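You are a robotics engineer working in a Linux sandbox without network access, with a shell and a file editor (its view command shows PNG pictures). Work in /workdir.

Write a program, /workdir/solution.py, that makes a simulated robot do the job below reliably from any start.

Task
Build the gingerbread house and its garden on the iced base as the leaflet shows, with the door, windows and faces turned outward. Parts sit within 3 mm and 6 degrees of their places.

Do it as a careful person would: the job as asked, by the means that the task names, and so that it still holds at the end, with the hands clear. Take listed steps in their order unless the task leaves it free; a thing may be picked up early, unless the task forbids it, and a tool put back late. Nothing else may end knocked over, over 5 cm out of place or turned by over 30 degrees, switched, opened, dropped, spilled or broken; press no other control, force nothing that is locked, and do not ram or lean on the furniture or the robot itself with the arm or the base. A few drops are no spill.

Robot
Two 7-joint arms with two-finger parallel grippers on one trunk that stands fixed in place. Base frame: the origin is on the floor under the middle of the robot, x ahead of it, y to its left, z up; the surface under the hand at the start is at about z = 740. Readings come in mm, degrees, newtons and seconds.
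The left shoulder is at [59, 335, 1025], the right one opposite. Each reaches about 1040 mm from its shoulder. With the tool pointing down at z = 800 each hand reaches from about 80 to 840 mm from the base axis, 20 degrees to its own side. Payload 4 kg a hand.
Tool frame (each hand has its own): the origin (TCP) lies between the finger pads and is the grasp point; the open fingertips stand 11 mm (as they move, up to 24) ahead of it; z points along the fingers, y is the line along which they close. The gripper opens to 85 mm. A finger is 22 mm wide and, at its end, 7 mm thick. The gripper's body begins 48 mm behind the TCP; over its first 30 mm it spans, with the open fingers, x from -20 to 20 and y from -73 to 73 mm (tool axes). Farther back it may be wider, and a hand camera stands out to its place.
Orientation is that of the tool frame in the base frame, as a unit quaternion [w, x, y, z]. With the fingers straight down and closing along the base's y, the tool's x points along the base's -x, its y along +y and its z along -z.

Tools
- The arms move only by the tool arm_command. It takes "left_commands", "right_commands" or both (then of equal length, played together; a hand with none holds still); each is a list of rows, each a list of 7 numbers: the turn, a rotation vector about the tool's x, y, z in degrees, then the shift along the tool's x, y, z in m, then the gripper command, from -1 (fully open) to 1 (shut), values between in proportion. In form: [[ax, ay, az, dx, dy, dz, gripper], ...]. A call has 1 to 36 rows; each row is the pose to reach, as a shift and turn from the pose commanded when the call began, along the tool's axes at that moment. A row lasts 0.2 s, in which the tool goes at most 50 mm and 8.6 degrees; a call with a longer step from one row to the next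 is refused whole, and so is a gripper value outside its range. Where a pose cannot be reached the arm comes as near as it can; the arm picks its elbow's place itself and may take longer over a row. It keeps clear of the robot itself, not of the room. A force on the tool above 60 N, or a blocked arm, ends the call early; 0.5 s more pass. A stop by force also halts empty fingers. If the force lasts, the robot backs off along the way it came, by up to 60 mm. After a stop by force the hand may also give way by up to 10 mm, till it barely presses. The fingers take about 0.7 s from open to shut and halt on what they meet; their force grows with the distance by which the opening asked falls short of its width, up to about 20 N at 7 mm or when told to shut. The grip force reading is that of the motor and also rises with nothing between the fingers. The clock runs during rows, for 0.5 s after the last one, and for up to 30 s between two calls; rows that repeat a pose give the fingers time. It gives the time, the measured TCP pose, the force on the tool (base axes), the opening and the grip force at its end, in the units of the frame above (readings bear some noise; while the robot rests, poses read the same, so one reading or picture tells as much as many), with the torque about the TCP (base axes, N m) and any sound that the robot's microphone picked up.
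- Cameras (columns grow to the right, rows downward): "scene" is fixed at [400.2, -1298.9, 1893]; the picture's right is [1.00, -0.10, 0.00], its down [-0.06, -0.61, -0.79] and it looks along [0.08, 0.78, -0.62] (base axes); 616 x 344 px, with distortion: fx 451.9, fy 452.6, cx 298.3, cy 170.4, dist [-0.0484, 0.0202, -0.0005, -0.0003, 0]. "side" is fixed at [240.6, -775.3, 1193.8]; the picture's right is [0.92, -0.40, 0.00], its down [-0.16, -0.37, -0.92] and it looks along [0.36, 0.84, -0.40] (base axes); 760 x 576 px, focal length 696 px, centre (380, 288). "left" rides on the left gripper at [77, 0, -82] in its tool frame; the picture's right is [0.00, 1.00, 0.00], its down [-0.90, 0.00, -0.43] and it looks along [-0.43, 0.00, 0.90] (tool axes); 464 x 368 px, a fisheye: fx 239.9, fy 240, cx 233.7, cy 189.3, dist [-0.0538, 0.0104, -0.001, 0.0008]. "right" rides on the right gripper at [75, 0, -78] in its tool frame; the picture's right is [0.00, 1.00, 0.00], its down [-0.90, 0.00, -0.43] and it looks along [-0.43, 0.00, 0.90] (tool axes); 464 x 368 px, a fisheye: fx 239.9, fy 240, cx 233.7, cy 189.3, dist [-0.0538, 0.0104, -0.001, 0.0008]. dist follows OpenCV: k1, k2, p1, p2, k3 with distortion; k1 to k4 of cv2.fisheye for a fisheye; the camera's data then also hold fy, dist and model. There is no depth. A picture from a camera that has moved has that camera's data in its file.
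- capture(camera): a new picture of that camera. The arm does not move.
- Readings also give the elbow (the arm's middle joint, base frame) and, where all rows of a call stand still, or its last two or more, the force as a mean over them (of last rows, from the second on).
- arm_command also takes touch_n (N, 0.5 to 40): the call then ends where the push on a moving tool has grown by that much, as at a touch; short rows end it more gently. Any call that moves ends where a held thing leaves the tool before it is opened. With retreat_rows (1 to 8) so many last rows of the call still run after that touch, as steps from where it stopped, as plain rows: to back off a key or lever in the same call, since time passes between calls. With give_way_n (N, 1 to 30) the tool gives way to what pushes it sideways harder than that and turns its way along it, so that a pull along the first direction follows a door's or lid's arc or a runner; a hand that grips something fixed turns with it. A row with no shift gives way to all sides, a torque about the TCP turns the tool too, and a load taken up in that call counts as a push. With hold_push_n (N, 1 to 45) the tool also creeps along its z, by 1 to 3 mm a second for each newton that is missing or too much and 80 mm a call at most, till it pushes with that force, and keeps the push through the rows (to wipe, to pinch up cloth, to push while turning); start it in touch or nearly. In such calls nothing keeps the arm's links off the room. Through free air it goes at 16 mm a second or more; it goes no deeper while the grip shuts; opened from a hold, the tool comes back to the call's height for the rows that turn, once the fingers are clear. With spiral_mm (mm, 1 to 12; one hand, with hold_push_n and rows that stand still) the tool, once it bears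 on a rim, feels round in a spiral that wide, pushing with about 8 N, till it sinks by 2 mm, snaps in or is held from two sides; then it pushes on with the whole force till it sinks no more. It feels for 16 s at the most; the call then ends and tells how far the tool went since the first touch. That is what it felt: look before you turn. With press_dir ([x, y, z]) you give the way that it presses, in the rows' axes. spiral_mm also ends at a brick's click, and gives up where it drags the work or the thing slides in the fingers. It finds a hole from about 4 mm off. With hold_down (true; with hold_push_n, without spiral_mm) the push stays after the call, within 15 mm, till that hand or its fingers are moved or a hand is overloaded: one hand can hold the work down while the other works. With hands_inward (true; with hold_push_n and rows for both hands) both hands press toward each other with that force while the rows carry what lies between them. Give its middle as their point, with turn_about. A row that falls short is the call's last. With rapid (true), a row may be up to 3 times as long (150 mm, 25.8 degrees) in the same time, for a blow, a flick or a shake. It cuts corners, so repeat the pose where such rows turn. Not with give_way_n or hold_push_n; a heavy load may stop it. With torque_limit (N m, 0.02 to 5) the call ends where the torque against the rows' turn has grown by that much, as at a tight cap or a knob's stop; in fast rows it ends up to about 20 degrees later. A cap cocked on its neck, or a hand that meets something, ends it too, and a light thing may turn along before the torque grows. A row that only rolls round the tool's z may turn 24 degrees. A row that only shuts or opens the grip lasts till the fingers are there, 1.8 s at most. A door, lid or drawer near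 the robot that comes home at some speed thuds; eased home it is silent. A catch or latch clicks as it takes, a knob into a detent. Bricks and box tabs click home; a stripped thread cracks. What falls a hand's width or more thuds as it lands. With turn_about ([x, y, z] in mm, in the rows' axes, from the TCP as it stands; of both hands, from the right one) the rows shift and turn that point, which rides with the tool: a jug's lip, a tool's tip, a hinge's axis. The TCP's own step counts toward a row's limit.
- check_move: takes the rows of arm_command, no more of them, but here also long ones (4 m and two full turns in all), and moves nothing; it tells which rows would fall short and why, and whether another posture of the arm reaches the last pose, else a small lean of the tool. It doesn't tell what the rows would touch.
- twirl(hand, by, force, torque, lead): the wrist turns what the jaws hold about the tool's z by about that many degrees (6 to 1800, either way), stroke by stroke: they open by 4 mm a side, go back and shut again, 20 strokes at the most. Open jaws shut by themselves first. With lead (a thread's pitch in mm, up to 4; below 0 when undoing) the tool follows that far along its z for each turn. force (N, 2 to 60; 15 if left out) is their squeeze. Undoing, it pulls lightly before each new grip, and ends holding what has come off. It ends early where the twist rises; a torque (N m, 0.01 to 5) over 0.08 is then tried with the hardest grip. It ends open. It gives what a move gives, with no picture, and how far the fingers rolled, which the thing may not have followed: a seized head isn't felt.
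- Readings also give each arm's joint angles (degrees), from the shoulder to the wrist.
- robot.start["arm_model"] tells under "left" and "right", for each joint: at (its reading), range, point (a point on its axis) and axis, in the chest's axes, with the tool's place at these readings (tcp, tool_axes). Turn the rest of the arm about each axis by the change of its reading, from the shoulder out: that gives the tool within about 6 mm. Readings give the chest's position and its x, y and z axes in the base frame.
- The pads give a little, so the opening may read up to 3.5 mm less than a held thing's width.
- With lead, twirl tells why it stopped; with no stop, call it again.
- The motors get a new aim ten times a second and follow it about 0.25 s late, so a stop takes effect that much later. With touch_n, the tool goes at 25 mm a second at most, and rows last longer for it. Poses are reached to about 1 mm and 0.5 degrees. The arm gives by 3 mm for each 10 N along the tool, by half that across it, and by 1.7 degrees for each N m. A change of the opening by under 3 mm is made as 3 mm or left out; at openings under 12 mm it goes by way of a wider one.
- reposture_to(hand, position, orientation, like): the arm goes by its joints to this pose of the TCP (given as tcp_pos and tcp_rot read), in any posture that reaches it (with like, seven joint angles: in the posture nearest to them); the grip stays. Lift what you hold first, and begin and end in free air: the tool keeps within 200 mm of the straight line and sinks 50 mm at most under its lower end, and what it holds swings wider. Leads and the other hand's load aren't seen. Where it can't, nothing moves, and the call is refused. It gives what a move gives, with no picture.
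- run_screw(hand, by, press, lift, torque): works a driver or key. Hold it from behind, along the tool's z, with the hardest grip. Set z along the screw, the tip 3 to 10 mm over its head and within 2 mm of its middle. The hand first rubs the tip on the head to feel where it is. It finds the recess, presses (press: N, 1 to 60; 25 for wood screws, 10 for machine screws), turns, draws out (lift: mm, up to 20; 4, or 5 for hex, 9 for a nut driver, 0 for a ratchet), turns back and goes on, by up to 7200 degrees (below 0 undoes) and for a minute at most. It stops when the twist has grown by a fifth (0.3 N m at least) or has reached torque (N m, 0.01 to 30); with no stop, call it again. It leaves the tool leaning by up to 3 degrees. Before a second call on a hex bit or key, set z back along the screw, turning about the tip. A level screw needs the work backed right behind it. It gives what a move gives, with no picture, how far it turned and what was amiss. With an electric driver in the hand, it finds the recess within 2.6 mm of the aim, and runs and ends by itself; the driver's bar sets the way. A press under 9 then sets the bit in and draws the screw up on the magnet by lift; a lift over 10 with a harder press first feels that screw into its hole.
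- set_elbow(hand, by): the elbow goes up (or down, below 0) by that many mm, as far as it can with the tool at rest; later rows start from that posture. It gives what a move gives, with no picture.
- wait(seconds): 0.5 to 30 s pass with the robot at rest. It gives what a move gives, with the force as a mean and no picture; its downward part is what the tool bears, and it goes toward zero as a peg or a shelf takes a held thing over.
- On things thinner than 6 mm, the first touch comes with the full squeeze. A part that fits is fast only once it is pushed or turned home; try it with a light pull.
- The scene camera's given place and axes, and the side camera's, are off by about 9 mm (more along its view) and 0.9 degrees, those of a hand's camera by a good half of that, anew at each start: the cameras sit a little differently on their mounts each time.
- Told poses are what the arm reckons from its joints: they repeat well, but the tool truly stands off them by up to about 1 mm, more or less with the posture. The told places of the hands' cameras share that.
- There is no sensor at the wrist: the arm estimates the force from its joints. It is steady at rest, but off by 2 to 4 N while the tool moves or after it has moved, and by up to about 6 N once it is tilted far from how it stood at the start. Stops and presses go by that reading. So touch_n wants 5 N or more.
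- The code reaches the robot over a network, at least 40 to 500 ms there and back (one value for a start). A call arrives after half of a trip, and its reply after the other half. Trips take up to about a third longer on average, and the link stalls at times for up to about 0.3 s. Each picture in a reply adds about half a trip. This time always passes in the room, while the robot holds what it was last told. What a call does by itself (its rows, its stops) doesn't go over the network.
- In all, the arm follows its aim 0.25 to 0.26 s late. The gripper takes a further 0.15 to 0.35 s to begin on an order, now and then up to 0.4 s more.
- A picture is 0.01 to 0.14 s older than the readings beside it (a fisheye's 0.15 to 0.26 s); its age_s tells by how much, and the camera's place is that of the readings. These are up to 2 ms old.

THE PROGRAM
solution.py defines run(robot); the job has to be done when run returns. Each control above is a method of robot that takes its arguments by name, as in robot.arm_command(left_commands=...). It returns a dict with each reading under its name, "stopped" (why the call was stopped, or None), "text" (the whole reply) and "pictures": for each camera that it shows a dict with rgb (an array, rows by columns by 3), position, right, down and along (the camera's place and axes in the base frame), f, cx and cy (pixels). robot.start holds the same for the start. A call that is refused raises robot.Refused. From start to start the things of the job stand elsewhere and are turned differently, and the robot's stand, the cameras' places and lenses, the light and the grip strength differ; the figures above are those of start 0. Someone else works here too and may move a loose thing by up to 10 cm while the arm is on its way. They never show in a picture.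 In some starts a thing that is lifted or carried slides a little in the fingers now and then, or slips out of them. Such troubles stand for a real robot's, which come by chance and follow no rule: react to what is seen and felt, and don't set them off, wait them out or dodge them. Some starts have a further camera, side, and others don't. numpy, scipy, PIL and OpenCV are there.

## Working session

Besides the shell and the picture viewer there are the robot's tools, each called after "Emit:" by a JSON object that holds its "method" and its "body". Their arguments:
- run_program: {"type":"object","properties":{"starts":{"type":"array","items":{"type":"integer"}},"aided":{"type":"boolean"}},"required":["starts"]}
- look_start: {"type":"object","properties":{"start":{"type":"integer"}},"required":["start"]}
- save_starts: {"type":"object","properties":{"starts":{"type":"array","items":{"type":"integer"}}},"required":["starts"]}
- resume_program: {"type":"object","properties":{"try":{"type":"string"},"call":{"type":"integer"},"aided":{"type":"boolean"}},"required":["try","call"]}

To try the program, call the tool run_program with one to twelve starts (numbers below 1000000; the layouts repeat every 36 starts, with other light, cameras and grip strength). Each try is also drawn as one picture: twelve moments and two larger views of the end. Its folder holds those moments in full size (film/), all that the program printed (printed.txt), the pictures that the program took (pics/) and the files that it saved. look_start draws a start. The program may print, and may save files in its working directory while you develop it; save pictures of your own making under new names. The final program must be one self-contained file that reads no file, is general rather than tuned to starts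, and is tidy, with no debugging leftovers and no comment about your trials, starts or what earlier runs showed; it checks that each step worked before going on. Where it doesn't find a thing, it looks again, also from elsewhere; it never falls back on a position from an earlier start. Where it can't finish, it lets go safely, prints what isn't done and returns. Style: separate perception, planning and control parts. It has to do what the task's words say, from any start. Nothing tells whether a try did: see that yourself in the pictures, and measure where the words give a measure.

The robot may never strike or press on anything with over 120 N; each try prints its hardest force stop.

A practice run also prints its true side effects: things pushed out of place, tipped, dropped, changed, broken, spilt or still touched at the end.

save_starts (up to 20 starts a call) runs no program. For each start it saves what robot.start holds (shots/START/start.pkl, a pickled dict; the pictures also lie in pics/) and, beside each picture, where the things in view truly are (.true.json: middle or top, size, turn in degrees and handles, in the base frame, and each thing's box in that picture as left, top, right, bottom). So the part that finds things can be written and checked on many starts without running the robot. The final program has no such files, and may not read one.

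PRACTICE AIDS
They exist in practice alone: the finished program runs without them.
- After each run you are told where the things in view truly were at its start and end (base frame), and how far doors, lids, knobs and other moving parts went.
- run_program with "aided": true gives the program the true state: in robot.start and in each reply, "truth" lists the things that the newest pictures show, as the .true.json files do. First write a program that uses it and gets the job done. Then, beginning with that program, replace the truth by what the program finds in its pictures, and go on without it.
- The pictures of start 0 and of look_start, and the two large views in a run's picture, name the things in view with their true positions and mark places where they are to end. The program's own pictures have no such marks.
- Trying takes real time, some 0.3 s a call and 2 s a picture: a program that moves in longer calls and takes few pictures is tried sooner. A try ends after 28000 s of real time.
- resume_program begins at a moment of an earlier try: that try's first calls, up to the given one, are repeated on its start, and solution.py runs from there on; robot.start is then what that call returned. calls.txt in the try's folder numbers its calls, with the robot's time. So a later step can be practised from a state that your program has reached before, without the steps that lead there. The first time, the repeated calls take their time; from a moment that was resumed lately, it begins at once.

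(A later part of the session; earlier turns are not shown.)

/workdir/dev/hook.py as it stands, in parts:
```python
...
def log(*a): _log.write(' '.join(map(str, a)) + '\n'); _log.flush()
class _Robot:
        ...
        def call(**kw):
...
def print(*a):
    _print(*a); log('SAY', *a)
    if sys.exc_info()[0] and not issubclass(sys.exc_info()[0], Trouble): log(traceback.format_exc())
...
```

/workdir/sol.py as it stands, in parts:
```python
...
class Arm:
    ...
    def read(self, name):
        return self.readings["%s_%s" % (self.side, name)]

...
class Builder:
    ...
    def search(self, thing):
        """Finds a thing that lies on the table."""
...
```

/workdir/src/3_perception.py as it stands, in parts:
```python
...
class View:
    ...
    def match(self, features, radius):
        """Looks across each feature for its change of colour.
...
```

```bash
cd /workdir && for s in 144 155; do echo == $s; awk '/PICK (front|rear) cane/{p=1} p' runs/080_start$s/log.txt | cut -c1-220 | grep -v "^    fit"; done
```

```text
== 144
PICK rear cane right call 416 cost 0.0 lean 0 hold [ 10.2   0.   68.6  -0.   -0.  -90. ] cpu 271
  move 417 right [ 697.96 -334.6   880.05] err [ 0.55  0.46 -0.18  0.44  0.04 -0.02] F [-0.1, 1.6, 0.2] w 40.9 0.0 j [ -1  53   7  54 -12  74   5] tw 7 t 1073.9 
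  look v418 right t 1073.9
  move 419 right [ 697.92 -335.03  864.46] err [-0.53 -0.18  0.79 -0.03  0.03  0.11] F [0.7, 1.9, 0.7] w 40.9 0.1 j [ -1  53   6  57 -13  70   7] tw 7 t 1075.5 
  move 420 right [ 698.65 -330.1   824.77] err [-0.32  0.02  0.38 -0.04  0.03  0.12] F [-0.1, 0.9, -0.6] w 40.9 0.1 j [ -1  56   6  59 -13  66   7] tw 7 t 1078.8 
  grip 421 right 24.5 27.2 7.3
  move 422 right [ 698.17 -331.9   839.57] err [ 0.32 -0.63  0.37 -0.02  0.13  0.07] F [-0.1, 1.2, -1.6] w 27.2 7.5 j [ -1  55   6  58 -13  67   7] tw 7 t 1082.3 
  move 423 right [501.8   81.99 844.51] err [-0.3  -0.92  0.14  0.19  0.13 -0.13] F [0.8, -0.5, 1.3] w 26.9 10.8 j [ 37  51 -12  66  10  64  41] tw -35 t 1087.8 
PUT left cane call 423
  move 424 right [501.8   81.99 844.51] err [-0.51 -1.01  0.14  0.19  0.13 -0.13] F [0.8, -0.4, 1.3] w 26.9 11.4 j [ 37  51 -12  67  10  64  41] tw -35 t 1088.9 
  look v425 right t 1088.9
    measured True rear cane 
    stem [ 0.52 -0.52 -0.1  -0.6  -0.6  -0.  ] 
  move 426 right [501.63  82.97 837.59] err [-0.48  0.07  0.12 -0.25  0.01  0.04] F [2.1, 1.9, 3.8] w 26.9 10.9 j [ 37  51 -12  67  10  62  41] tw -36 t 1091.8 
  move 427 right [501.19  82.01 825.63] err [ 0.08 -0.89 -0.22 -0.18  0.01  0.03] F [2.5, 1.3, 3.1] w 26.9 10.6 j [ 37  52 -12  68  10  61  41] tw -35 t 1093.6 
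  look v428 right t 1093.6
    measured True rear cane 
  grip 429 right 35 34.7 0.0
  move 430 right [500.32  82.28 875.67] err [ 0.32 -0.48 -0.3   0.    0.01 -0.01] F [1.7, 0.8, -2.5] w 34.7 0.0 j [ 37  49 -12  64   9  68  41] tw -36 t 1097.5 
  move 431 right [492.57  65.14 891.53] err [ 0.27  0.13 -0.17  0.03 -0.2   0.08] F [1.3, 0.2, 2.9] w 85.1 0.1 j [38 39 -4 81 -1 51 13] tw -0 t 1101.0 
  look v432 right t 1101.0
    measured True rear cane 
  move 433 right [466.91  20.7  915.64] err [ 0.33  0.64 -0.88  0.06  0.06  0.07] F [-0.1, 0.4, 0.4] w 85.1 0.1 j [ 15  28 -26 108   2  21  57] tw -45 t 1103.5 
  look v434 right t 1103.5
    measured True rear cane 
  DONE left cane True est [ 0.1 -0.  -0.   2.   3.3  1.4] 
SPIN front cane -90
PICK front cane right call 434 cost 0.0 lean 0 hold [ 10.2   0.   68.6  -0.   -0.  -90. ] cpu 277
  move 435 right [ 659.42 -331.58  880.05] err [ 0.9   0.34 -0.23  0.09  0.28 -0.34] F [-2.0, 2.2, 1.2] w 41.7 0.0 j [ -1  47   5  66 -10  67   6] tw 9 t 1108.8 
  look v436 right t 1108.8
  move 437 right [ 658.96 -333.26  864.48] err [ 0.67 -0.02 -0.28 -0.1   0.13  0.05] F [-0.3, 1.2, 3.7] w 41.7 0.2 j [ -2  48   4  66 -11  66   6] tw 8 t 1110.3 
  move 438 right [ 658.97 -328.34  824.79] err [ 0.36 -0.27  0.38 -0.11  0.02  0.07] F [-1.3, 1.3, 3.3] w 41.7 0.2 j [ -2  51   4  69 -12  61   7] tw 8 t 1113.6 
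  grip 439 right 24.5 27.2 8.8
  move 440 right [ 641.14 -309.46  824.44] err [-0.3  -0.42 -0.28 -0.12 -0.    0.11] F [-1.0, 0.2, 1.3] w 27.2 8.9 j [ 19  47  31  84 -30  50 -73] tw 113 t 1118.3 
  grip 441 right 35 35.6 0.0
  move 442 right [ 635.58 -309.28  874.42] err [ 0.07 -0.06 -0.36 -0.   -0.01 -0.01] F [0.6, 2.2, 0.5] w 35.6 0.2 j [ 20  43  33  82 -27  56 -75] tw 111 t 1121.8 
PICK front cane right call 442 cost 1.0 lean 0 hold [10.2 -0.  68.6  0.  -0.  90. ] cpu 277
  move 444 right [ 634.96 -308.82  879.76] err [ 0.04 -0.05 -0.01  0.05 -0.18  0.09] F [0.6, 1.1, 2.2] w 41.7 0.0 j [ -5  41 -13  81  11  53  76] tw -69 t 1128.2 
  look v445 right t 1128.2
  move 446 right [ 634.9  -308.11  864.45] err [ 0.    0.01  0.09  0.13 -0.25  0.12] F [1.0, -0.1, 2.9] w 41.7 0.2 j [ -5  41 -12  83  12  50  76] tw -67 t 1129.8 
  move 447 right [ 640.28 -308.2   824.81] err [-0.21  0.58  0.03  0.13 -0.26  0.12] F [-1.0, 0.3, 2.6] w 41.7 0.0 j [ -4  45 -12  84  13  45  75] tw -66 t 1133.0 
  grip 448 right 24.5 27.2 8.4
  move 449 right [ 638.53 -308.21  839.82] err [-0.01  0.12 -0.02  0.09  0.16  0.02] F [0.0, 0.9, 0.5] w 26.9 7.8 j [ -5  44 -12  84  12  47  75] tw -67 t 1136.9 
  move 450 right [437.57  82.42 844.69] err [-0.55 -2.71  0.26 -0.05 -0.06 -0.24] F [0.2, 0.1, 1.4] w 26.9 8.4 j [ 40  45 -14  79  11  57  34] tw -28 t 1142.4 
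PUT right cane call 450
  move 451 right [437.57  82.42 844.69] err [-0.13 -0.71 -0.54 -0.05  0.11 -0.24] F [-1.5, -0.5, 1.5] w 26.9 7.9 j [ 40  45 -14  78  11  57  34] tw -28 t 1143.4 
  look v452 right t 1143.4
    measured True front cane 
    stem [ 1.31 -0.52 -0.24 -0.6  -1.5  -0.01] 
  move 453 right [436.25  85.17 837.69] err [-0.1  -0.88 -0.26 -0.01  0.06  0.17] F [0.1, 2.0, 3.4] w 26.9 7.8 j [ 42  46 -12  79  12  56  32] tw -25 t 1146.0 
  move 454 right [436.36  84.18 825.69] err [-0.7  -0.29  0.46 -0.01  0.04  0.12] F [-1.5, 1.0, 1.7] w 26.9 7.3 j [ 42  46 -12  80  13  54  32] tw -25 t 1147.9 
  look v455 right t 1147.9
    measured True front cane 
  grip 456 right 35 35.3 0.1
  move 457 right [436.02  83.62 875.72] err [-0.04 -0.38 -0.92 -0.07  0.09 -0.01] F [0.3, 0.2, 1.5] w 35.3 0.0 j [ 41  43 -13  77  12  61  33] tw -27 t 1151.9 
  move 458 right [427.97  65.68 891.52] err [-0.2   0.51 -0.91 -0.08  0.07 -0.23] F [0.7, 1.7, 0.1] w 84.8 0.0 j [ 32  35 -21  91  14  46  50] tw -45 t 1154.3 
  look v459 right t 1154.3
    measured True front cane 
  move 460 right [450.54  59.66 930.91] err [-0.37  0.26  0.3   0.    0.05  0.1 ] F [1.2, 0.2, 1.1] w 84.8 0.0 j [ 34  37 -10  77  -4  64   8] tw 0 t 1157.3 
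  look v461 right t 1157.3
    measured True front cane 
  move 462 right [418.42  82.22 891.52] err [ 0.01 -0.37  0.5  -0.24  0.02 -0.09] F [0.1, -1.6, 2.8] w 84.8 0.1 j [  69   38   26   87  -10   52 -104] tw 135 t 1161.5 
  look v463 right t 1161.5
    measured True front cane 
  DONE right cane True est [ 0.4  0.  -0.  -0.4  5.6  1. ] 
  move 465 right [ 500. -210. 1160.] err [-0.47  0.7  -0.33  0.1  -0.03 -0.11] F [0.7, -0.4, -0.5] w 84.8 0.1 j [  4  22 -20  60   7 100 150] tw -145 t 1169.7 
  move 467 left [ 500.  210. 1160.] err [-0.44  0.08 -0.5   0.41  0.04 -0.13] F [-0.2, -1.0, -0.4] w 85.1 0.1 j [-19  36 -78  59  37 108 127] tw 145 t 1178.7 
END sim 1178.7 pics 116 cpu 282
== 155
PICK rear cane right call 314 cost 0.0 lean 0 hold [ 10.2   0.   68.6  -0.   -0.  -90. ] cpu 165
  move 315 right [ 692.93 -425.43  880.05] err [-0.66  0.15 -0.37 -0.1   0.27  0.  ] F [-0.6, -1.5, -1.0] w 41.7 0.1 j [-21  55 -26  54  16  73 -18] tw 16 t 815.9 
  look v316 right t 815.9
  move 317 right [ 693.11 -426.56  864.57] err [-0.71  0.24 -0.28  0.02  0.03  0.02] F [0.9, -1.4, 0.1] w 41.7 0.1 j [-22  56 -26  56  16  70 -17] tw 15 t 818.1 
  move 318 right [ 694.91 -422.1   824.86] err [-0.24 -0.29 -0.34  0.02  0.03  0.02] F [-0.2, -0.9, 0.6] w 41.7 0.0 j [-22  58 -26  58  17  66 -18] tw 15 t 821.6 
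  grip 319 right 24.5 27.3 7.8
  move 320 right [ 694.19 -423.47  840.32] err [-0.15 -0.07 -0.3   0.01  0.02  0.02] F [-0.8, -0.6, -0.6] w 27.3 7.1 j [-22  58 -27  57  17  67 -18] tw 15 t 825.8 
  move 322 right [541.78  52.07 845.13] err [-0.5   0.16  0.16 -0.03 -0.19 -0.05] F [0.1, -1.3, -2.0] w 26.7 8.7 j [ 16  66 -62  62  55  80 115] tw -133 t 833.9 
PUT left cane call 322
  move 323 right [541.78  52.07 845.13] err [-0.61  0.26 -0.14 -0.03 -0.19 -0.05] F [0.0, -1.4, -2.0] w 26.7 8.2 j [ 16  65 -62  62  55  80 115] tw -133 t 835.2 
  look v324 right t 835.2
    measured True rear cane 
    stem [ 0.79 -0.52 -0.15 -0.6  -0.9  -0.  ] 
  move 325 right [541.09  52.43 838.07] err [ 0.03 -0.48 -0.39 -0.15  0.26 -0.13] F [0.2, -1.1, -0.4] w 26.7 8.3 j [ 16  66 -62  60  55  81 115] tw -134 t 838.5 
  move 326 right [542.34  52.18 826.09] err [-0.32 -0.34 -0.18 -0.1   0.19 -0.09] F [-0.5, -1.8, -0.2] w 26.7 8.4 j [ 16  67 -61  61  55  80 115] tw -134 t 840.6 
  look v327 right t 840.6
    measured True rear cane 
  grip 328 right 35 35.1 0.1
  move 329 right [542.92  51.88 876.47] err [-0.38  0.55  0.3   0.01 -0.12  0.  ] F [-0.3, -1.0, -0.6] w 35.1 0.0 j [ 17  64 -62  57  52  85 117] tw -135 t 845.5 
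  move 330 right [550.6   35.57 891.53] err [ 0.21  0.39 -0.26  0.43  0.08  0.21] F [-0.2, -1.2, -0.6] w 84.9 0.0 j [  8  63 -66  60  46  80 114] tw -135 t 849.0 
  look v331 right t 849.0
    measured True rear cane 
  move 332 right [554.07  29.56 930.92] err [0.15 0.39 0.3  0.05 0.03 0.19] F [-0.5, -2.1, -1.3] w 84.9 0.0 j [ 12  55 -51  57  30  79  32] tw -45 t 853.4 
  look v333 right t 853.4
    measured True rear cane 
  move 334 right [505.84 113.1  915.64] err [-0.19  0.21  0.05 -0.23  0.05  0.12] F [0.0, -0.1, -1.6] w 84.9 0.0 j [ 46  66 -46  35  63 106 129] tw -135 t 858.5 
  look v335 right t 858.5
    measured True rear cane 
  DONE left cane False est [ 0.1 -0.1 -0.   2.6  5.9 11.9] 
SAY Setback: the left cane does not sit in its place.
PICK rear cane left call 335 cost 1.2 lean 0 hold [ 10.2   6.   68.6  -0.   -0.  -90. ] cpu 170
  move 336 right [ 440. -620. 1070.] err [ 0.97 -0.55 -1.55  0.03 -0.2  -0.01] F [-0.2, -1.2, -1.1] w 84.9 0.0 j [-69  33 -58  72  28  90 124] tw -135 t 864.9 
  move 338 left [536.37  63.65 878.14] err [ 0.17  0.07  0.52 -0.32 -0.03  0.03] F [-0.7, 0.5, 0.2] w 40.5 0.0 j [  7  45 -34  81  20  60 125] tw 130 t 873.2 
  look v339 left t 873.2
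  move 340 left [536.6   62.53 863.15] err [-0.79 -0.5  -0.07 -0.17  0.02 -0.05] F [-0.9, -0.5, -0.1] w 40.5 0.0 j [  7  46 -34  81  21  58 125] tw 131 t 875.2 
  move 341 left [535.49  58.19 823.4 ] err [-0.01  0.35  0.25 -0.17  0.02 -0.05] F [-2.6, -1.3, -0.6] w 40.8 0.0 j [  8  49 -32  83  22  53 124] tw 130 t 878.7 
  grip 342 left 24.5 27.3 6.9
  move 343 left [535.93  59.52 838.53] err [-0.59  0.04 -0.23 -0.12  0.01 -0.03] F [-2.2, -0.8, -1.0] w 27.3 7.3 j [  8  48 -33  83  22  55 124] tw 130 t 882.2 
  move 344 left [534.38  51.77 844.78] err [ 0.21 -0.05  0.16  0.25  0.08  0.13] F [-0.2, -1.5, -0.2] w 27.3 7.1 j [ 13  48 -31  80  26  60 128] tw 133 t 884.3 
PUT left cane call 344
  move 345 left [534.38  51.77 844.78] err [ 0.3   0.06 -0.04  0.25  0.08  0.01] F [-0.3, -1.5, -0.3] w 27.3 7.2 j [ 13  48 -31  80  26  60 128] tw 132 t 885.6 
  look v346 left t 885.6
    measured True rear cane 
    stem [-1.57  0.26  0.34  0.3   1.8  -0.  ] 
  move 347 left [535.45  49.13 837.64] err [-0.24  0.47  0.04 -0.12  0.1  -0.1 ] F [-1.3, -1.4, 1.0] w 27.3 7.1 j [ 15  49 -30  78  27  61 126] tw 131 t 888.9 
  move 348 left [536.59  48.9  825.67] err [-0.58 -0.23  0.24 -0.09  0.07 -0.07] F [-1.0, -0.6, 0.4] w 27.3 7.2 j [ 16  50 -29  79  28  60 126] tw 130 t 891.0 
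  look v349 left t 891.0
    measured True rear cane 
  grip 350 left 35 35.7 0.1
  move 351 left [537.28  48.45 875.72] err [-0.15 -0.11 -0.51  0.   -0.11  0.  ] F [-3.0, -0.4, -1.2] w 35.7 0.1 j [ 15  46 -31  76  26  66 128] tw 132 t 895.9 
  move 352 left [541.46 104.01 880.32] err [ 0.13  0.22 -0.42  0.1   0.03 -0.14] F [-2.5, 0.5, 0.0] w 85.2 0.0 j [ -9  41 -30  94 -12  43  87] tw 90 t 901.5 
  look v353 left t 901.5
    measured True rear cane 
  move 354 left [554.48  29.81 930.92] err [-0.31 -0.4  -0.26 -0.14 -0.    0.08] F [-2.5, 1.0, 0.6] w 85.2 0.0 j [ 26  51 -20  52  19  89  91] tw 90 t 905.0 
  look v355 left t 905.0
    measured True rear cane 
  DONE left cane True est [ 0.1 -0.1 -0.   0.8  4.5  2.8] 
SPIN front cane -90
PICK front cane right call 355 cost 0.0 lean 0 hold [ 10.2   0.   68.6  -0.   -0.  -90. ] cpu 175
  move 356 left [ 440.  620. 1070.] err [-0.29  1.09  0.99  0.23  0.15 -0.1 ] F [-1.3, -2.0, 1.4] w 85.2 0.1 j [-37  23   1  73   0  84 102] tw 90 t 911.1 
  move 357 right [ 656.3  -412.75  880.05] err [ 0.1   0.21 -0.45 -0.08 -0.29  0.12] F [0.3, -1.3, -1.5] w 40.8 0.1 j [-20  49 -20  65  11  67 -16] tw 18 t 915.7 
  look v358 right t 915.7
  move 359 right [ 655.57 -414.09  864.59] err [-0.36 -0.02 -0.6  -0.06  0.12 -0.11] F [1.0, -1.1, -1.3] w 41.1 0.0 j [-22  50 -21  67  10  64 -15] tw 17 t 917.9 
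  move 360 right [ 657.08 -409.59  824.87] err [ 0.24 -0.32  0.41 -0.05  0.12 -0.11] F [-0.1, -1.8, -0.8] w 40.8 0.1 j [-21  53 -20  69  10  59 -16] tw 17 t 921.5 
  grip 361 right 24.5 27.3 9.9
  move 362 right [ 645.65 -386.7   824.79] err [-0.29 -0.19 -0.44 -0.05  0.04  0.08] F [0.2, -1.6, -1.1] w 27.3 9.6 j [   0   46    8   81   -5   47 -100] tw 122 t 926.7 
  grip 363 right 35 35.7 0.1
  move 364 right [ 640.34 -384.59  874.92] err [ 0.12 -0.05 -0.92 -0.   -0.   -0.  ] F [0.0, -1.1, 0.1] w 35.7 0.1 j [   0   41    9   80   -5   53 -100] tw 121 t 930.7 
PICK front cane right call 364 cost 1.0 lean 0 hold [10.2 -0.  68.6  0.  -0.  90. ] cpu 175
  move 366 right [ 639.91 -384.01  879.98] err [ 0.17  0.37  0.45 -0.07 -0.03 -0.02] F [-0.7, -1.6, -1.0] w 41.7 0.0 j [-24  46 -36  78  33  59  53] tw -59 t 937.5 
  look v367 right t 937.5
  move 368 right [ 641.59 -384.64  865.15] err [ 0.16 -0.3   0.14  0.09 -0.12  0.07] F [0.4, -0.2, -1.3] w 41.7 0.0 j [-24  48 -36  78  33  58  53] tw -59 t 939.6 
  move 369 right [ 645.91 -385.8   825.4 ] err [-0.09  0.03 -0.19  0.09 -0.12  0.08] F [-0.2, -1.5, 1.1] w 41.7 0.0 j [-23  51 -34  79  35  54  51] tw -58 t 943.1 
  grip 370 right 24.5 27.3 7.4
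  move 371 right [ 644.4  -385.36  840.5 ] err [-0.07 -0.41 -0.03  0.06 -0.09  0.05] F [0.5, -2.2, -0.6] w 27.3 7.1 j [-23  50 -34  79  34  55  52] tw -59 t 946.9 
  move 372 right [544.2  -12.11 844.78] err [ 0.11 -0.06 -0.25  0.1  -0.25  0.04] F [-0.7, -0.3, -0.5] w 27.3 9.6 j [  8  60 -58  72  50  73 117] tw -136 t 951.8 
PUT right cane call 372
  move 373 right [544.2  -12.11 844.78] err [ 0.11 -0.06 -0.55  0.1  -0.37  0.04] F [-0.6, -0.2, -0.6] w 27.3 8.4 j [  8  60 -58  72  50  73 117] tw -136 t 953.1 
  look v374 right t 953.1
    measured True front cane 
    stem [ 0.52 -0.79 -0.1  -0.9  -0.6  -0.  ] 
  move 375 right [543.68 -12.51 837.88] err [-0.08 -0.68  0.35 -0.32  0.16  0.17] F [-0.3, -0.1, -1.1] w 27.3 9.2 j [  7  60 -58  74  51  71 117] tw -136 t 956.3 
  move 376 right [544.8  -12.71 825.82] err [-0.02  0.44  0.19 -0.23  0.23  0.12] F [-0.3, -1.3, -0.2] w 27.3 9.4 j [  7  61 -57  74  51  70 116] tw -136 t 958.4 
  look v377 right t 958.4
    measured True front cane 
  grip 378 right 35 35.7 0.1
  move 379 right [545.17 -12.45 876.02] err [ 0.78  0.   -0.3   0.   -0.   -0.  ] F [-0.4, -0.4, -0.7] w 35.7 0.1 j [  7  57 -59  72  48  75 118] tw -137 t 963.1 
  move 380 right [544.6  -63.82 880.32] err [ 0.01  0.06 -0.24  0.07  0.04 -0.18] F [-0.6, -0.7, -0.2] w 84.9 0.0 j [-17  52 -56  91  21  44  62] tw -90 t 968.9 
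  look v381 right t 968.9
    measured True front cane 
  DONE right cane True est [ 0.2  0.  -0.  -0.5  4.8 -2.1] 
  move 382 right [ 500. -210. 1160.] err [ 0.53 -0.17 -0.15 -0.1  -0.04 -0.21] F [-0.6, 0.0, 0.1] w 84.9 0.1 j [-19  35 -75  59  35 107 129] tw -145 t 973.1 
  move 383 left [ 500.  210. 1160.] err [ 1.1   0.14  0.56 -0.1  -0.02 -0.18] F [-2.3, 0.4, 0.0] w 85.2 0.1 j [ -2  23 -30  60  12 100 146] tw 145 t 977.1 
END sim 977.1 pics 87 cpu 180
```

```bash
cd /workdir && for d in runs/0[4-8]*_start*; do [ -f $d/log.txt ] || continue; n=$(grep -c "!! call.*left the tool" $d/log.txt); p=$(grep -c "PICK.*roof" $d/log.txt); c=$(grep -c "  cal " $d/log.txt); [ $c -gt 0 ] && echo -n "$(basename $d | sed 's/_start/:/') $n/$p, "; done; echo; python -m dev.t95 080_start144:v425 080_start144:v432 080_start144:v434 080_start144:v452 080_start144:v459 080_start144:v463 2>&1 | tail -3; cat dev/t95.py
```

```text
041:0 0/0, 041:12 0/0, 041:17 0/0, 043:12 0/0, 043:20 4/0, 043:4 2/0, 044:0 0/0, 044:20 4/0, 044:4 1/2, 050:42 0/2, 050:44 0/2, 050:47 1/1, 050:61 0/2, 050:62 0/0, 050:64 2/0, 051:100 1/1, 051:105 0/0, 051:72 0/0, 051:76 0/2, 051:78 0/2, 051:80 0/2, 051:83 0/2, 051:84 0/0, 051:89 0/2, 051:92 0/0, 051:98 0/2, 051:99 0/0, 052:72 0/0, 052:92 0/0, 053:92 0/0, 056:108 0/2, 056:109 0/0, 056:110 1/4, 056:111 1/2, 056:112 0/2, 056:113 0/2, 056:114 0/2, 056:115 0/2, 056:116 0/2, 056:117 0/6, 056:118 0/2, 056:119 1/2, 059:109 0/2, 059:117 0/2, 059:120 0/2, 059:121 0/2, 059:122 0/4, 059:123 0/2, 059:124 0/2, 059:125 0/0, 059:126 0/0, 059:127 0/2, 059:128 0/2, 059:129 0/2, 060:108 0/0, 060:112 0/0, 060:120 0/0, 060:125 0/0, 060:128 0/0, 061:108 0/2, 061:112 0/2, 061:120 0/0, 061:123 1/3, 061:125 0/0, 061:126 0/4, 061:127 0/2, 061:128 0/3, 063:108 0/2, 063:120 0/2, 063:125 1/3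, 063:130 0/2, 063:131 0/3, 063:132 0/3, 063:133 0/2, 063:134 0/2, 063:135 0/0, 068:130 0/0, 068:132 0/0, 071:136 0/2, 071:137 0/2, 071:138 0/2, 071:139 1/4, 071:140 0/2, 071:141 0/2, 071:142 1/2, 071:143 0/2, 080:144 0/2, 080:145 0/2, 080:146 1/4, 080:147 0/2, 080:148 1/2, 080:149 1/4, 080:150 0/2, 080:151 1/3, 080:152 4/5, 080:153 0/2, 080:154 2/4, 080:155 0/2, 
import sys,pickle,cv2,numpy as np
ims=[cv2.resize(np.uint8(pickle.load(open('runs/%s/%s.pkl'%tuple(a.split(':')),'rb'))[0]['rgb']),None,fx=1.5,fy=1.5,interpolation=cv2.INTER_CUBIC) for a in sys.argv[1:]]
while len(ims)%2: ims.append(ims[0]*0)
cv2.imwrite('v/a.png',np.vstack([np.hstack(ims[i:i+2]) for i in range(0,len(ims),2)])[...,::-1])
```

View /workdir/v/a.png

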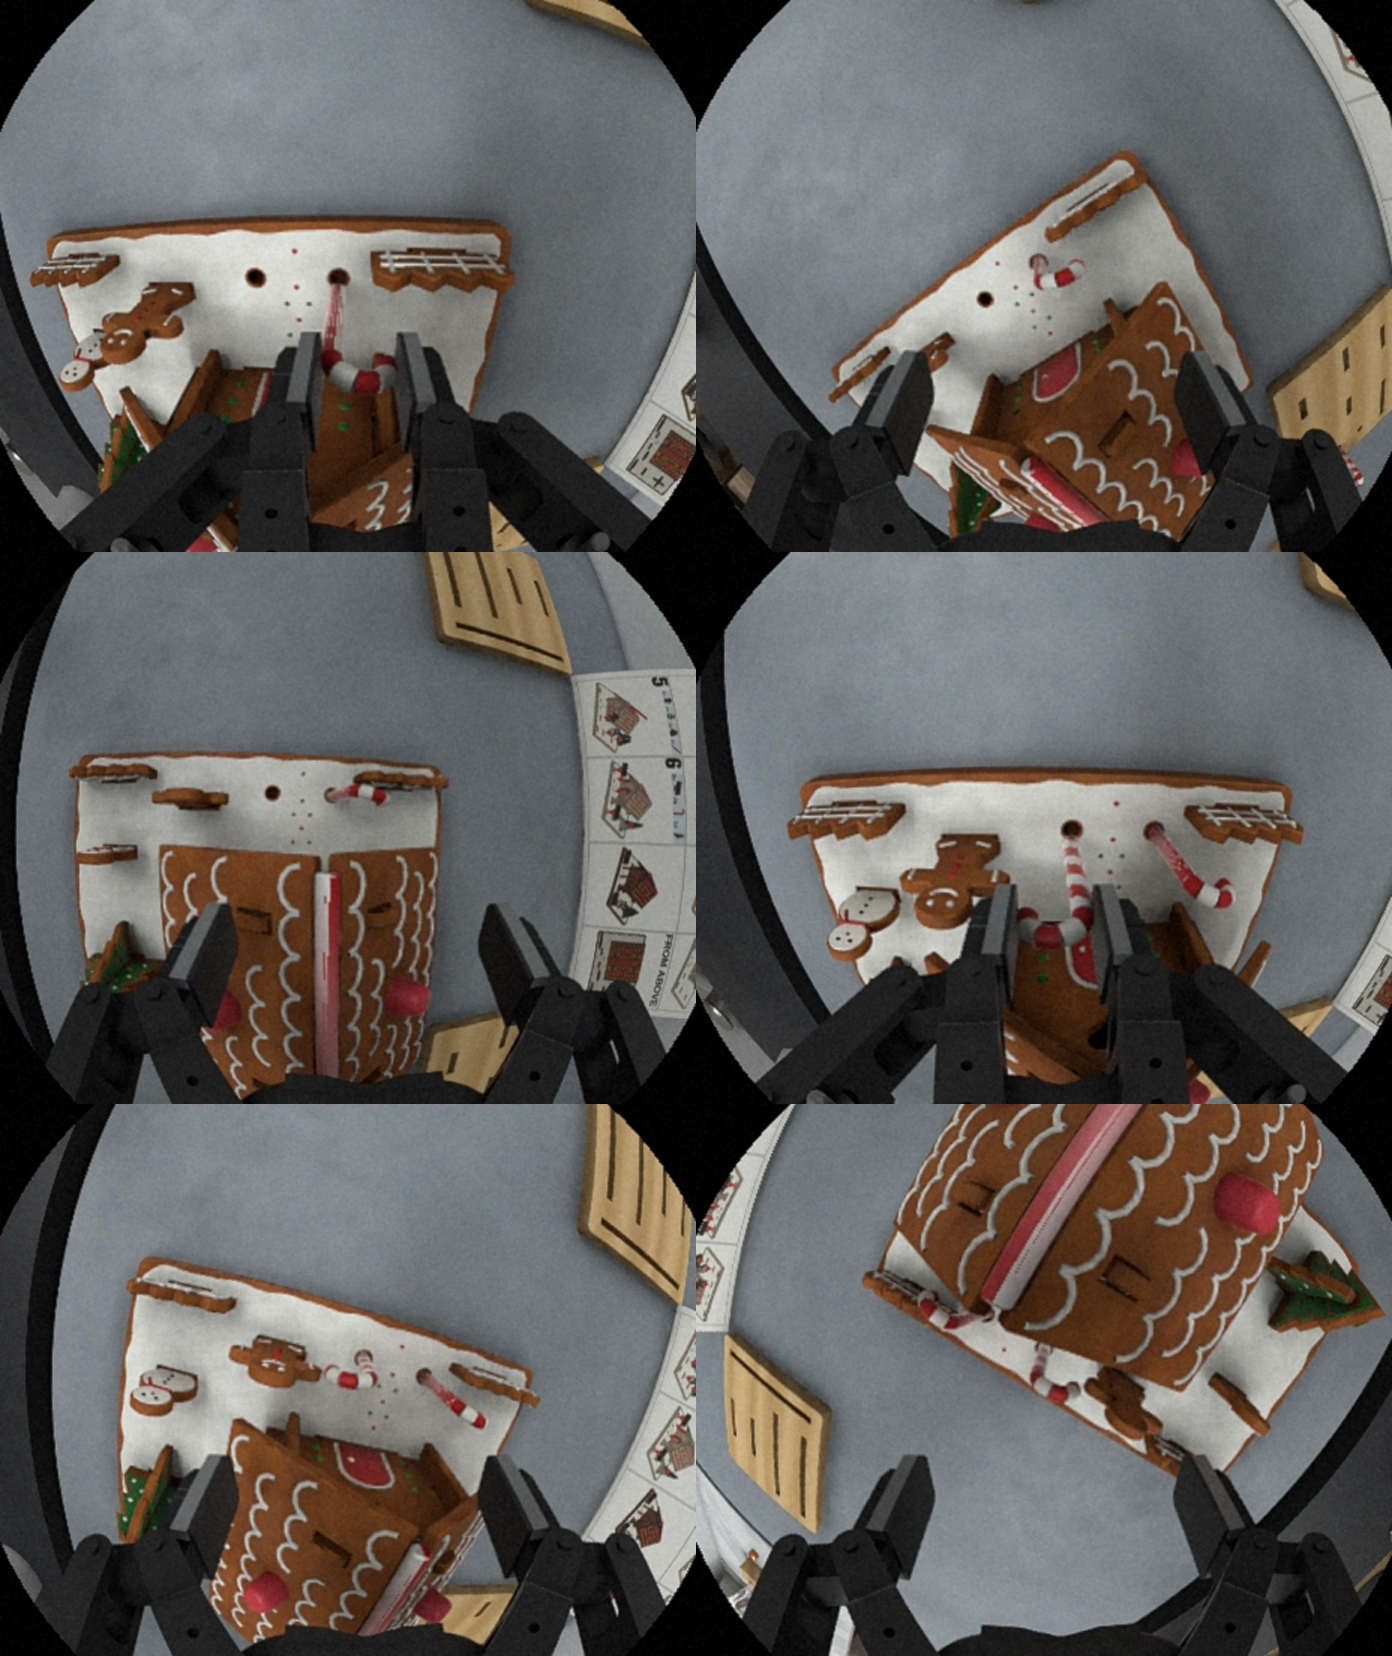

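```bash
cd /workdir && ls runs/080_start144 | grep -v "^[vs][0-9]"; for d in runs/0[5-7]*_start*; do [ -f $d/log.txt ] && grep "DONE.* cane" $d/log.txt | sed "s/.*cane \(True\|False\|None\) est \[\(.*\)\] true.*dyaw \(\S*\).*/$(basename $d | sed 's/_start/:/') \1 \3 \2/" | awk '{printf "%s %s true %s est %s | ", $1,substr($2,1,1),$3,$NF}'; done; echo; for d in runs/080*; do grep "DONE.* cane" $d/log.txt | cut -c1-80; done
```

```text
calls.txt
end.pkl
film
film.png
log.txt
pics
printed.txt
solution.py
DONE l true cane est 5 | DONE r true cane est 5 | DONE l true cane est 5 | DONE r true cane est 5 | DONE l true cane est 2 | DONE r true cane est 5 | DONE l true cane est 5 | DONE r true cane est 5 | DONE l true cane est 5 | DONE r true cane est 5 | DONE l true cane est 5 | DONE r true cane est 5 | DONE l true cane est 5 | DONE r true cane est 5 | DONE l true cane est 5 | DONE r true cane est 5 | DONE l true cane est 5 | DONE r true cane est 5 | DONE l true cane est 5 | DONE r true cane est 5 | DONE l true cane est 5 | DONE r true cane est 5 | DONE l true cane est 5 | DONE r true cane est 0 | DONE l true cane est 5 | DONE r true cane est 5 | DONE l true cane est 2 | DONE r true cane est 5 | DONE l true cane est 5 | DONE r true cane est 5 | DONE l true cane est 5 | DONE r true cane est 5 | DONE l true cane est 5 | DONE r true cane est 5 | DONE l true cane est 5 | DONE r true cane est 5 | DONE l true cane est 5 | DONE r true cane est 5 | DONE l true cane est 5 | DONE r true cane est 5 | DONE l true cane est 5 | DONE r true cane est 5 | DONE l true cane est 5 | DONE r true cane est 1 | DONE l true cane est 5 | DONE r true cane est 5 | DONE l true cane est 5 | DONE r true cane est 5 | DONE l true cane est 5 | DONE r true cane est 3 | DONE l true cane est 5 | DONE l true cane est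 5 | DONE r true cane est 5 | DONE l true cane est 5 | DONE r true cane est 5 | DONE l true cane est 5 | DONE r true cane est 5 | DONE r true cane est 5 | DONE r true cane est 5 | DONE r true cane est 5 | DONE l true cane est 5 | DONE l true cane est 5 | DONE r true cane est 6 | DONE l true cane est 5 | DONE r true cane est 5 | 063:108 T true 0.9 est 0.9 | 063:108 T true 0.9 est 0.1 | 063:125 T true 0.5 est 2.7 | 063:125 T true -0.5 est -1.3 | 063:131 F true 6.4 est 4.8 | 063:131 T true 3.3 est 2.3 | 063:131 T true 1.3 est -0.6 | 063:132 T true 0.5 est 2.3 | 063:132 T true 0.6 est 3.4 | 063:133 T true 0.5 est 2.3 | 063:133 T true -0.4 est 1.4 | 063:134 T true -0.6 est 2.1 | 063:134 T true -0.6 est -3.4 | 071:136 T true 0.1 est -1. | 071:136 T true 0.2 est 0.3 | 071:137 T true -0.4 est 1.5 | 071:137 T true -1.4 est 0.2 | 071:138 T true 0.5 est -0.8 | 071:138 T true 0.5 est -0.7 | 071:140 T true -0.3 est 0.5 | 071:140 T true 0.8 est 0.1 | 071:143 T true 0.8 est -1.8 | 071:143 T true 0.8 est 1.5 | 
  DONE left cane True est [ 0.1 -0.  -0.   2.   3.3  1.4] 
  DONE right cane True est [ 0.4  0.  -0.  -0.4  5.6  1. ] 
  DONE left cane True est [ 0.3  0.1 -0.  -0.9  4.7 -1.6] 
  DONE right cane True est [ 0.1  0.  -0.  -1.1  4.5 -2.1] 
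  DONE left cane True est [ 0.2  0.  -0.  -1.   5.5  1.5] 
  DONE right cane True est [ 0.2 -0.  -0.   0.3  4.8 -2.2] 
  DONE left cane True est [ 0.2 -0.  -0.   0.1  4.9  0.6] 
  DONE right cane True est [ 0.2  0.1 -0.  -1.8  4.9 -1.9] 
  DONE left cane True est [ 0.2  0.  -0.  -0.7  4.9  0.2] 
  DONE right cane True est [ 0.1  0.  -0.   0.3  4.2  2.8] 
  DONE left cane True est [ 0.2  0.  -0.  -0.9  4.5  1.7] 
  DONE right cane True est [ 0.2 -0.  -0.   0.   4.9 -2.6] 
  DONE left cane True est [ 0.3  0.  -0.  -0.3  4.6  0.5] 
  DONE right cane True est [ 0.1  0.  -0.   0.7  5.3  0.8] 
  DONE left cane True est [ 0.2  0.  -0.  -0.1  4.6  1.1] 
  DONE right cane True est [ 0.1  0.  -0.   0.1  4.6  2.9] 
  DONE left cane True est [ 0.2 -0.1 -0.   1.3  4.5  0.9] 
  DONE right cane True est [ 0.1  0.1 -0.  -1.2  3.   1.6] 
  DONE left cane True est [ 0.2  0.  -0.  -0.7  4.3  0.5] 
  DONE right cane True est [ 0.2 -0.1 -0.   1.1  4.7 -2.3] 
  DONE left cane False est [ 0.1 -0.1 -0.   2.6  5.9 11.9] 
  DONE left cane True est [ 0.1 -0.1 -0.   0.8  4.5  2.8] 
  DONE right cane True est [ 0.2  0.  -0.  -0.5  4.8 -2.1] 
```

```bash
cd /workdir && python - <<'E'
import glob,re,os
for d in sorted(glob.glob('runs/0[5-8]*_start*')):
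    if not os.path.exists(d+'/log.txt'): continue
    L=open(d+'/log.txt').read().split('\n'); cur=None
    for l in L:
        if l.startswith('PICK'): cur=[l.split()[1]+l.split()[3][0],re.search(r'hold \[(.*?)\]',l).group(1).split()] if 'cane' in l else None; seq=[]
        elif cur:
            m=re.match(r'  grip \d+ \w+ (\S+) (\S+) (\S+)',l)
            if m and float(m.group(1))<26: seq.append('%s/%s'%m.group(2,3))
            m=re.match(r'  move .* w (\S+) (\S+) j',l)
            if m and float(m.group(1))<30: seq.append('%s/%s'%m.group(1,2))
            if 'DONE' in l:
                m=re.search(r'dyaw (\S+)',l)
                print(os.path.basename(d).replace('_start',':'),cur[0],cur[1][1],cur[1][3],' '.join(seq[:3]+seq[-1:]),'Y',m and m.group(1))
E
```

```text
050:44 rearr 0. -0. 27.4/9.1 27.4/9.8 27.4/9.1 27.4/9.1 Y -1.5
050:44 frontr -6. 0. 27.4/8.0 27.4/8.4 27.4/8.3 26.6/6.5 Y -7.5
050:61 frontr 0. -0. 27.2/8.6 27.2/8.3 27.2/7.5 27.2/7.3 Y -0.8
050:61 rearr -6. 0. 27.2/5.7 27.2/5.9 27.2/5.5 27.2/6.1 Y -6.8
051:76 rearr -6. -0. 27.3/8.3 27.3/8.7 27.3/8.3 27.3/8.1 Y 0.3
051:76 frontr -6. 0. 27.3/6.5 27.3/6.4 27.3/5.8 27.3/6.5 Y 0.3
051:78 frontr 2.41 -9.42 27.2/6.4 27.2/6.3 27.2/6.2 27.2/6.4 Y 3.3
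051:78 rearr -0. 0. 27.2/6.3 27.2/5.8 27.2/6.6 27.2/6.0 Y -1.7
051:80 rearr 0. -0. 27.2/9.3 27.2/9.5 27.2/9.2 27.2/9.3 Y 0.3
051:80 frontr -10.72 18.82 27.2/9.5 27.2/9.6 27.2/9.8 27.2/9.4 Y 0.3
051:83 rearr 0. -0. 27.3/6.5 27.3/6.0 27.3/6.5 27.3/5.6 Y 2.4
051:83 frontr -0. 0. 27.3/4.7 27.3/4.5 27.3/4.8 27.3/4.7 Y -0.6
051:98 rearr 0. -0. 27.2/5.2 27.2/4.8 27.2/4.8 27.2/4.8 Y 0.1
051:98 frontr -0. 0. 27.2/6.8 27.2/6.5 27.2/6.2 27.2/6.3 Y -0.9
056:108 rearr 0. -0. 27.4/6.0 27.4/6.8 27.4/6.9 27.4/6.0 Y 1.7
056:108 frontr -6. 0. 27.4/6.3 27.4/6.1 27.4/5.8 27.4/6.0 Y -0.3
056:110 rearr 0. -0. 27.4/7.8 27.4/7.5 27.4/7.1 27.4/7.9 Y 0.5
056:110 frontr -0. 0. 27.4/6.1 27.4/6.1 27.4/6.1 27.4/5.7 Y 0.5
056:111 rearr 0. -0. 27.1/7.8 27.1/8.4 27.1/7.8 27.1/7.9 Y 1.9
056:111 frontr -0. 0. 27.1/8.5 27.1/8.7 27.1/8.4 27.1/8.5 Y -0.1
056:112 rearr -6. -0. 27.2/9.8 27.2/9.1 27.2/9.8 27.2/9.5 Y 1.7
056:112 frontr -8.41 9.42 27.2/7.8 27.2/8.1 27.2/8.5 27.2/9.6 Y 0.7
056:113 rearr 0. -0. 27.3/7.6 27.3/7.9 27.3/8.1 27.3/7.7 Y -0.1
056:113 frontr -8.41 9.42 27.3/7.9 27.3/8.7 27.3/8.2 26.7/6.8 Y -0.1
056:114 frontr 2.41 -9.42 27.2/5.3 27.2/5.3 27.2/4.6 27.2/4.9 Y 4.4
056:114 rearr -0. 0. 27.2/4.6 27.2/5.0 27.2/4.9 27.2/5.8 Y 0.4
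056:115 rearr 0. -0. 27.2/10.9 27.2/10.5 27.2/10.8 27.2/9.1 Y 5.2
056:115 frontr -10.72 18.82 27.2/10.3 27.2/10.2 27.2/10.3 27.2/10.5 Y -0.8
056:116 rearr 0. -0. 27.3/6.3 27.3/6.5 27.3/6.7 27.3/6.7 Y -3.6
056:116 frontr -0. 0. 27.3/6.8 27.3/7.0 27.3/7.1 27.3/6.4 Y 0.4
056:118 frontr 2.41 -9.42 27.2/10.8 27.2/10.8 27.2/10.7 27.2/9.9 Y 3.4
056:118 rearr -0. 0. 27.2/10.2 27.2/11.1 27.2/11.1 27.2/10.6 Y -0.6
056:119 rearr 0. -0. 27.3/6.6 27.3/6.4 27.3/6.8 27.3/6.4 Y 0.7
056:119 frontr -4.72 18.82 27.3/7.5 27.3/7.9 27.3/8.3 27.3/7.9 Y 1.7
059:109 frontr 0. -0. 27.1/6.7 27.1/6.5 27.1/6.4 27.1/6.7 Y -1.1
059:109 rearr -0. 0. 27.1/5.3 27.1/6.9 27.1/7.2 27.1/6.9 Y -0.1
059:117 rearr 0. -0. 27.4/9.2 27.4/8.8 27.4/9.7 27.4/9.5 Y 0.7
059:117 frontr -6. 0. 27.4/7.6 27.4/8.2 27.4/7.6 27.4/7.9 Y -0.3
059:121 rearr 0. -0. 27.2/8.2 27.2/8.0 27.2/8.0 27.2/8.1 Y 0.1
059:121 frontr -6. 0. 27.2/6.6 27.2/6.4 27.2/7.1 27.2/6.9 Y 0.8
059:122 frontr 0. -0. 27.2/8.9 27.2/8.5 27.2/8.9 27.2/8.6 Y 0.6
059:122 rearr -8.41 9.42 27.2/8.9 27.2/8.7 27.2/8.6 27.2/8.2 Y -1.4
059:123 rearr 0. -0. 27.1/9.4 27.1/9.8 26.9/9.0 26.9/8.8 Y -5.8
059:123 frontr -0. 0. 27.1/8.4 27.1/9.1 27.1/8.8 27.1/8.9 Y -6.8
059:124 rearr 0. -0. 27.3/10.0 27.3/10.0 27.3/9.7 27.3/9.5 Y -0.7
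059:124 frontr -0. 0. 27.3/10.2 27.3/9.8 27.3/10.3 27.3/10.4 Y 1.3
059:128 rearr 0. -0. 27.4/6.2 27.4/5.9 27.4/6.1 27.4/6.5 Y 0.5
059:128 frontr -0. 0. 27.4/6.9 27.4/6.8 27.4/6.7 27.4/6.5 Y -0.5
059:129 rearr 0. -0. 27.2/6.9 27.2/6.7 27.2/6.7 27.2/6.9 Y -0.8
059:129 frontr -0. 0. 27.2/6.6 27.2/6.6 27.2/6.1 27.2/6.8 Y -0.8
061:108 rearr 0. -0. 27.4/5.6 27.4/5.7 27.4/5.6 27.4/6.1 Y 0.4
061:112 rearr -6. -0. 27.2/11.5 27.2/11.0 27.2/11.0 27.2/10.5 Y 1.4
061:112 frontr -0. 0. 27.2/7.8 27.2/7.8 27.2/7.8 27.2/8.3 Y 0.3
061:123 rearr 0. -0. 27.1/10.8 27.1/9.2 27.1/10.2 27.1/10.2 Y -1.5
061:123 frontr -10.72 18.82 27.1/9.8 27.1/8.8 27.1/9.2 27.1/9.3 Y -0.4
061:126 frontr 0. -0. 27.4/5.9 27.4/5.8 27.4/6.0 27.4/5.7 Y 1.7
061:126 rearr -6. 0. 27.4/5.1 27.4/5.2 27.4/4.9 27.4/5.4 Y -2.2
061:126 rearr -6. 0. 27.4/5.1 27.4/5.2 27.4/4.9 27.4/5.4 Y -2.2
061:126 rearr -6. 0. 27.4/5.1 27.4/5.2 27.4/4.9 27.4/5.4 Y -2.2
061:126 rearr -6. 0. 27.4/5.1 27.4/5.2 27.4/4.9 27.4/5.4 Y -2.2
061:127 rearr 0. -0. 27.4/9.6 27.4/9.1 27.4/9.5 27.4/9.6 Y 0.1
061:127 rearl -6. -0. 27.4/10.0 27.4/10.0 27.4/10.0 Y 3.1
061:127 frontr -12.66 27.41 27.4/8.7 27.4/8.7 27.4/9.2 27.4/8.9 Y -2.9
061:128 rearr 0. -0. 27.4/6.1 27.4/5.8 27.4/6.0 27.4/6.0 Y 1.1
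061:128 frontr -0. 0. 27.4/6.8 27.4/6.8 27.4/6.9 27.4/6.7 Y -0.9
063:108 rearr 0. -0. 27.4/8.7 27.4/9.2 27.4/8.8 27.4/9.4 Y 0.9
063:108 frontr -0. 0. 27.4/6.7 27.4/5.9 27.4/7.0 27.4/6.5 Y 0.9
063:125 rearr 3.59 9.42 27.3/5.2 27.3/4.6 27.3/5.1 27.3/5.0 Y 0.5
063:125 frontr -0. 0. 27.3/4.7 27.3/4.6 27.3/3.8 27.3/4.4 Y -0.5
063:131 frontr 2.41 -9.42 27.2/5.5 27.2/5.6 27.2/5.6 27.2/5.0 Y 6.4
063:131 frontl 0. -0. 27.2/5.4 27.2/5.8 27.2/6.0 27.2/6.5 Y 3.3
063:131 rearr -0. 0. 27.2/5.8 27.2/5.5 27.2/5.8 27.2/6.2 Y 1.3
063:132 rearr 0. -0. 27.2/13.1 27.2/12.3 27.2/13.0 27.2/12.8 Y 0.5
063:132 frontr -0. 0. 27.2/12.6 27.2/12.3 27.2/13.2 27.2/13.1 Y 0.6
063:133 rearr -6. -0. 27.1/5.1 27.1/5.3 27.1/5.5 27.1/5.5 Y 0.5
063:133 frontr -0. 0. 27.1/5.7 27.1/5.9 27.1/6.0 27.1/6.0 Y -0.4
063:134 rearr 0. -0. 27.2/6.6 27.2/7.2 27.2/7.5 27.2/7.3 Y -0.6
063:134 frontr -0. 0. 27.2/6.9 27.2/6.8 27.2/6.5 27.2/6.9 Y -0.6
071:136 frontr 0. -0. 27.3/10.4 27.3/10.2 27.3/9.7 27.3/10.6 Y 0.1
071:136 rearr -0. 0. 27.3/10.4 27.3/10.7 27.3/10.9 27.3/9.9 Y 0.2
071:137 frontr -1.28 -18.82 27.4/7.5 27.4/8.0 27.4/8.3 27.4/7.7 Y -0.4
071:137 rearr -10.72 18.82 27.7/8.2 27.4/8.9 27.4/8.2 27.4/8.4 Y -1.4
071:138 rearr 0. -0. 27.2/10.5 27.2/10.3 27.2/10.2 27.2/10.0 Y 0.5
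071:138 frontr -0. 0. 27.2/10.5 27.2/9.2 27.2/10.0 27.2/10.0 Y 0.5
071:140 rearr 0. -0. 27.2/7.3 27.2/7.2 27.2/7.7 27.2/7.2 Y -0.3
071:140 frontr -0. 0. 27.2/7.8 27.2/7.8 27.2/7.0 27.2/7.5 Y 0.8
071:143 rearr 0. -0. 27.1/4.6 27.1/5.2 27.1/5.9 27.1/5.3 Y 0.8
071:143 frontr -0. 0. 27.1/6.2 27.1/6.3 27.1/6.0 27.1/6.3 Y 0.8
080:144 rearr 0. -0. 27.2/7.3 27.2/7.5 26.9/10.8 26.9/10.6 Y None
080:144 frontr -0. 0. 27.2/8.4 26.9/7.8 26.9/8.4 26.9/7.3 Y None
080:145 frontr 0. -0. 27.3/10.9 27.3/10.6 27.3/11.0 27.3/10.9 Y None
080:145 rearr -0. 0. 27.3/10.9 27.3/10.3 27.3/10.7 27.3/11.2 Y None
080:146 rearr 0. -0. 27.2/8.1 27.2/8.8 27.2/8.1 27.2/8.1 Y None
080:146 frontr -0. 0. 27.2/6.4 27.2/6.9 27.2/6.9 27.2/6.8 Y None
080:147 rearr 0. -0. 27.2/8.4 27.2/8.9 27.2/7.7 27.2/8.2 Y None
080:147 frontr -0. 0. 27.2/7.0 27.2/6.8 27.2/7.0 27.2/6.6 Y None
080:149 rearr 0. -0. 27.3/11.8 27.3/12.6 27.3/12.1 27.3/12.1 Y None
080:149 frontr -0. 0. 27.3/8.7 27.3/8.7 27.3/8.7 27.3/8.8 Y None
080:150 frontr 2.41 -9.42 27.2/5.4 27.2/5.8 27.2/5.6 27.2/4.9 Y None
080:150 rearr -0. 0. 27.2/5.4 27.2/5.9 27.2/6.9 27.2/7.0 Y None
080:151 rearr 0. -0. 27.3/6.2 27.3/6.2 27.3/6.1 27.3/5.7 Y None
080:151 frontr -0. 0. 27.3/7.5 27.3/8.2 27.3/7.8 27.3/7.7 Y None
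080:152 rearr 0. -0. 27.1/5.9 27.1/6.5 27.1/5.6 27.1/6.7 Y None
080:152 frontr -0. 0. 27.1/6.3 27.1/6.0 27.1/6.1 27.1/6.3 Y None
080:153 rearr 0. -0. 27.6/6.9 27.6/5.7 27.6/6.5 27.2/6.3 Y None
080:153 frontr -0. 0. 27.2/4.8 27.2/6.2 27.2/6.4 27.2/5.9 Y None
080:154 frontr 2.41 -9.42 27.2/9.9 27.2/9.9 27.2/10.2 27.2/9.5 Y None
080:154 rearr -0. 0. 27.2/10.2 27.2/10.7 27.2/10.0 27.2/9.8 Y None
080:155 rearr 0. -0. 27.3/7.8 27.3/7.1 26.7/8.7 26.7/8.4 Y None
080:155 rearl 6. -0. 27.3/6.9 27.3/7.3 27.3/7.1 27.3/7.2 Y None
080:155 frontr -0. 0. 27.3/7.4 27.3/7.1 27.3/9.6 27.3/9.4 Y None
```

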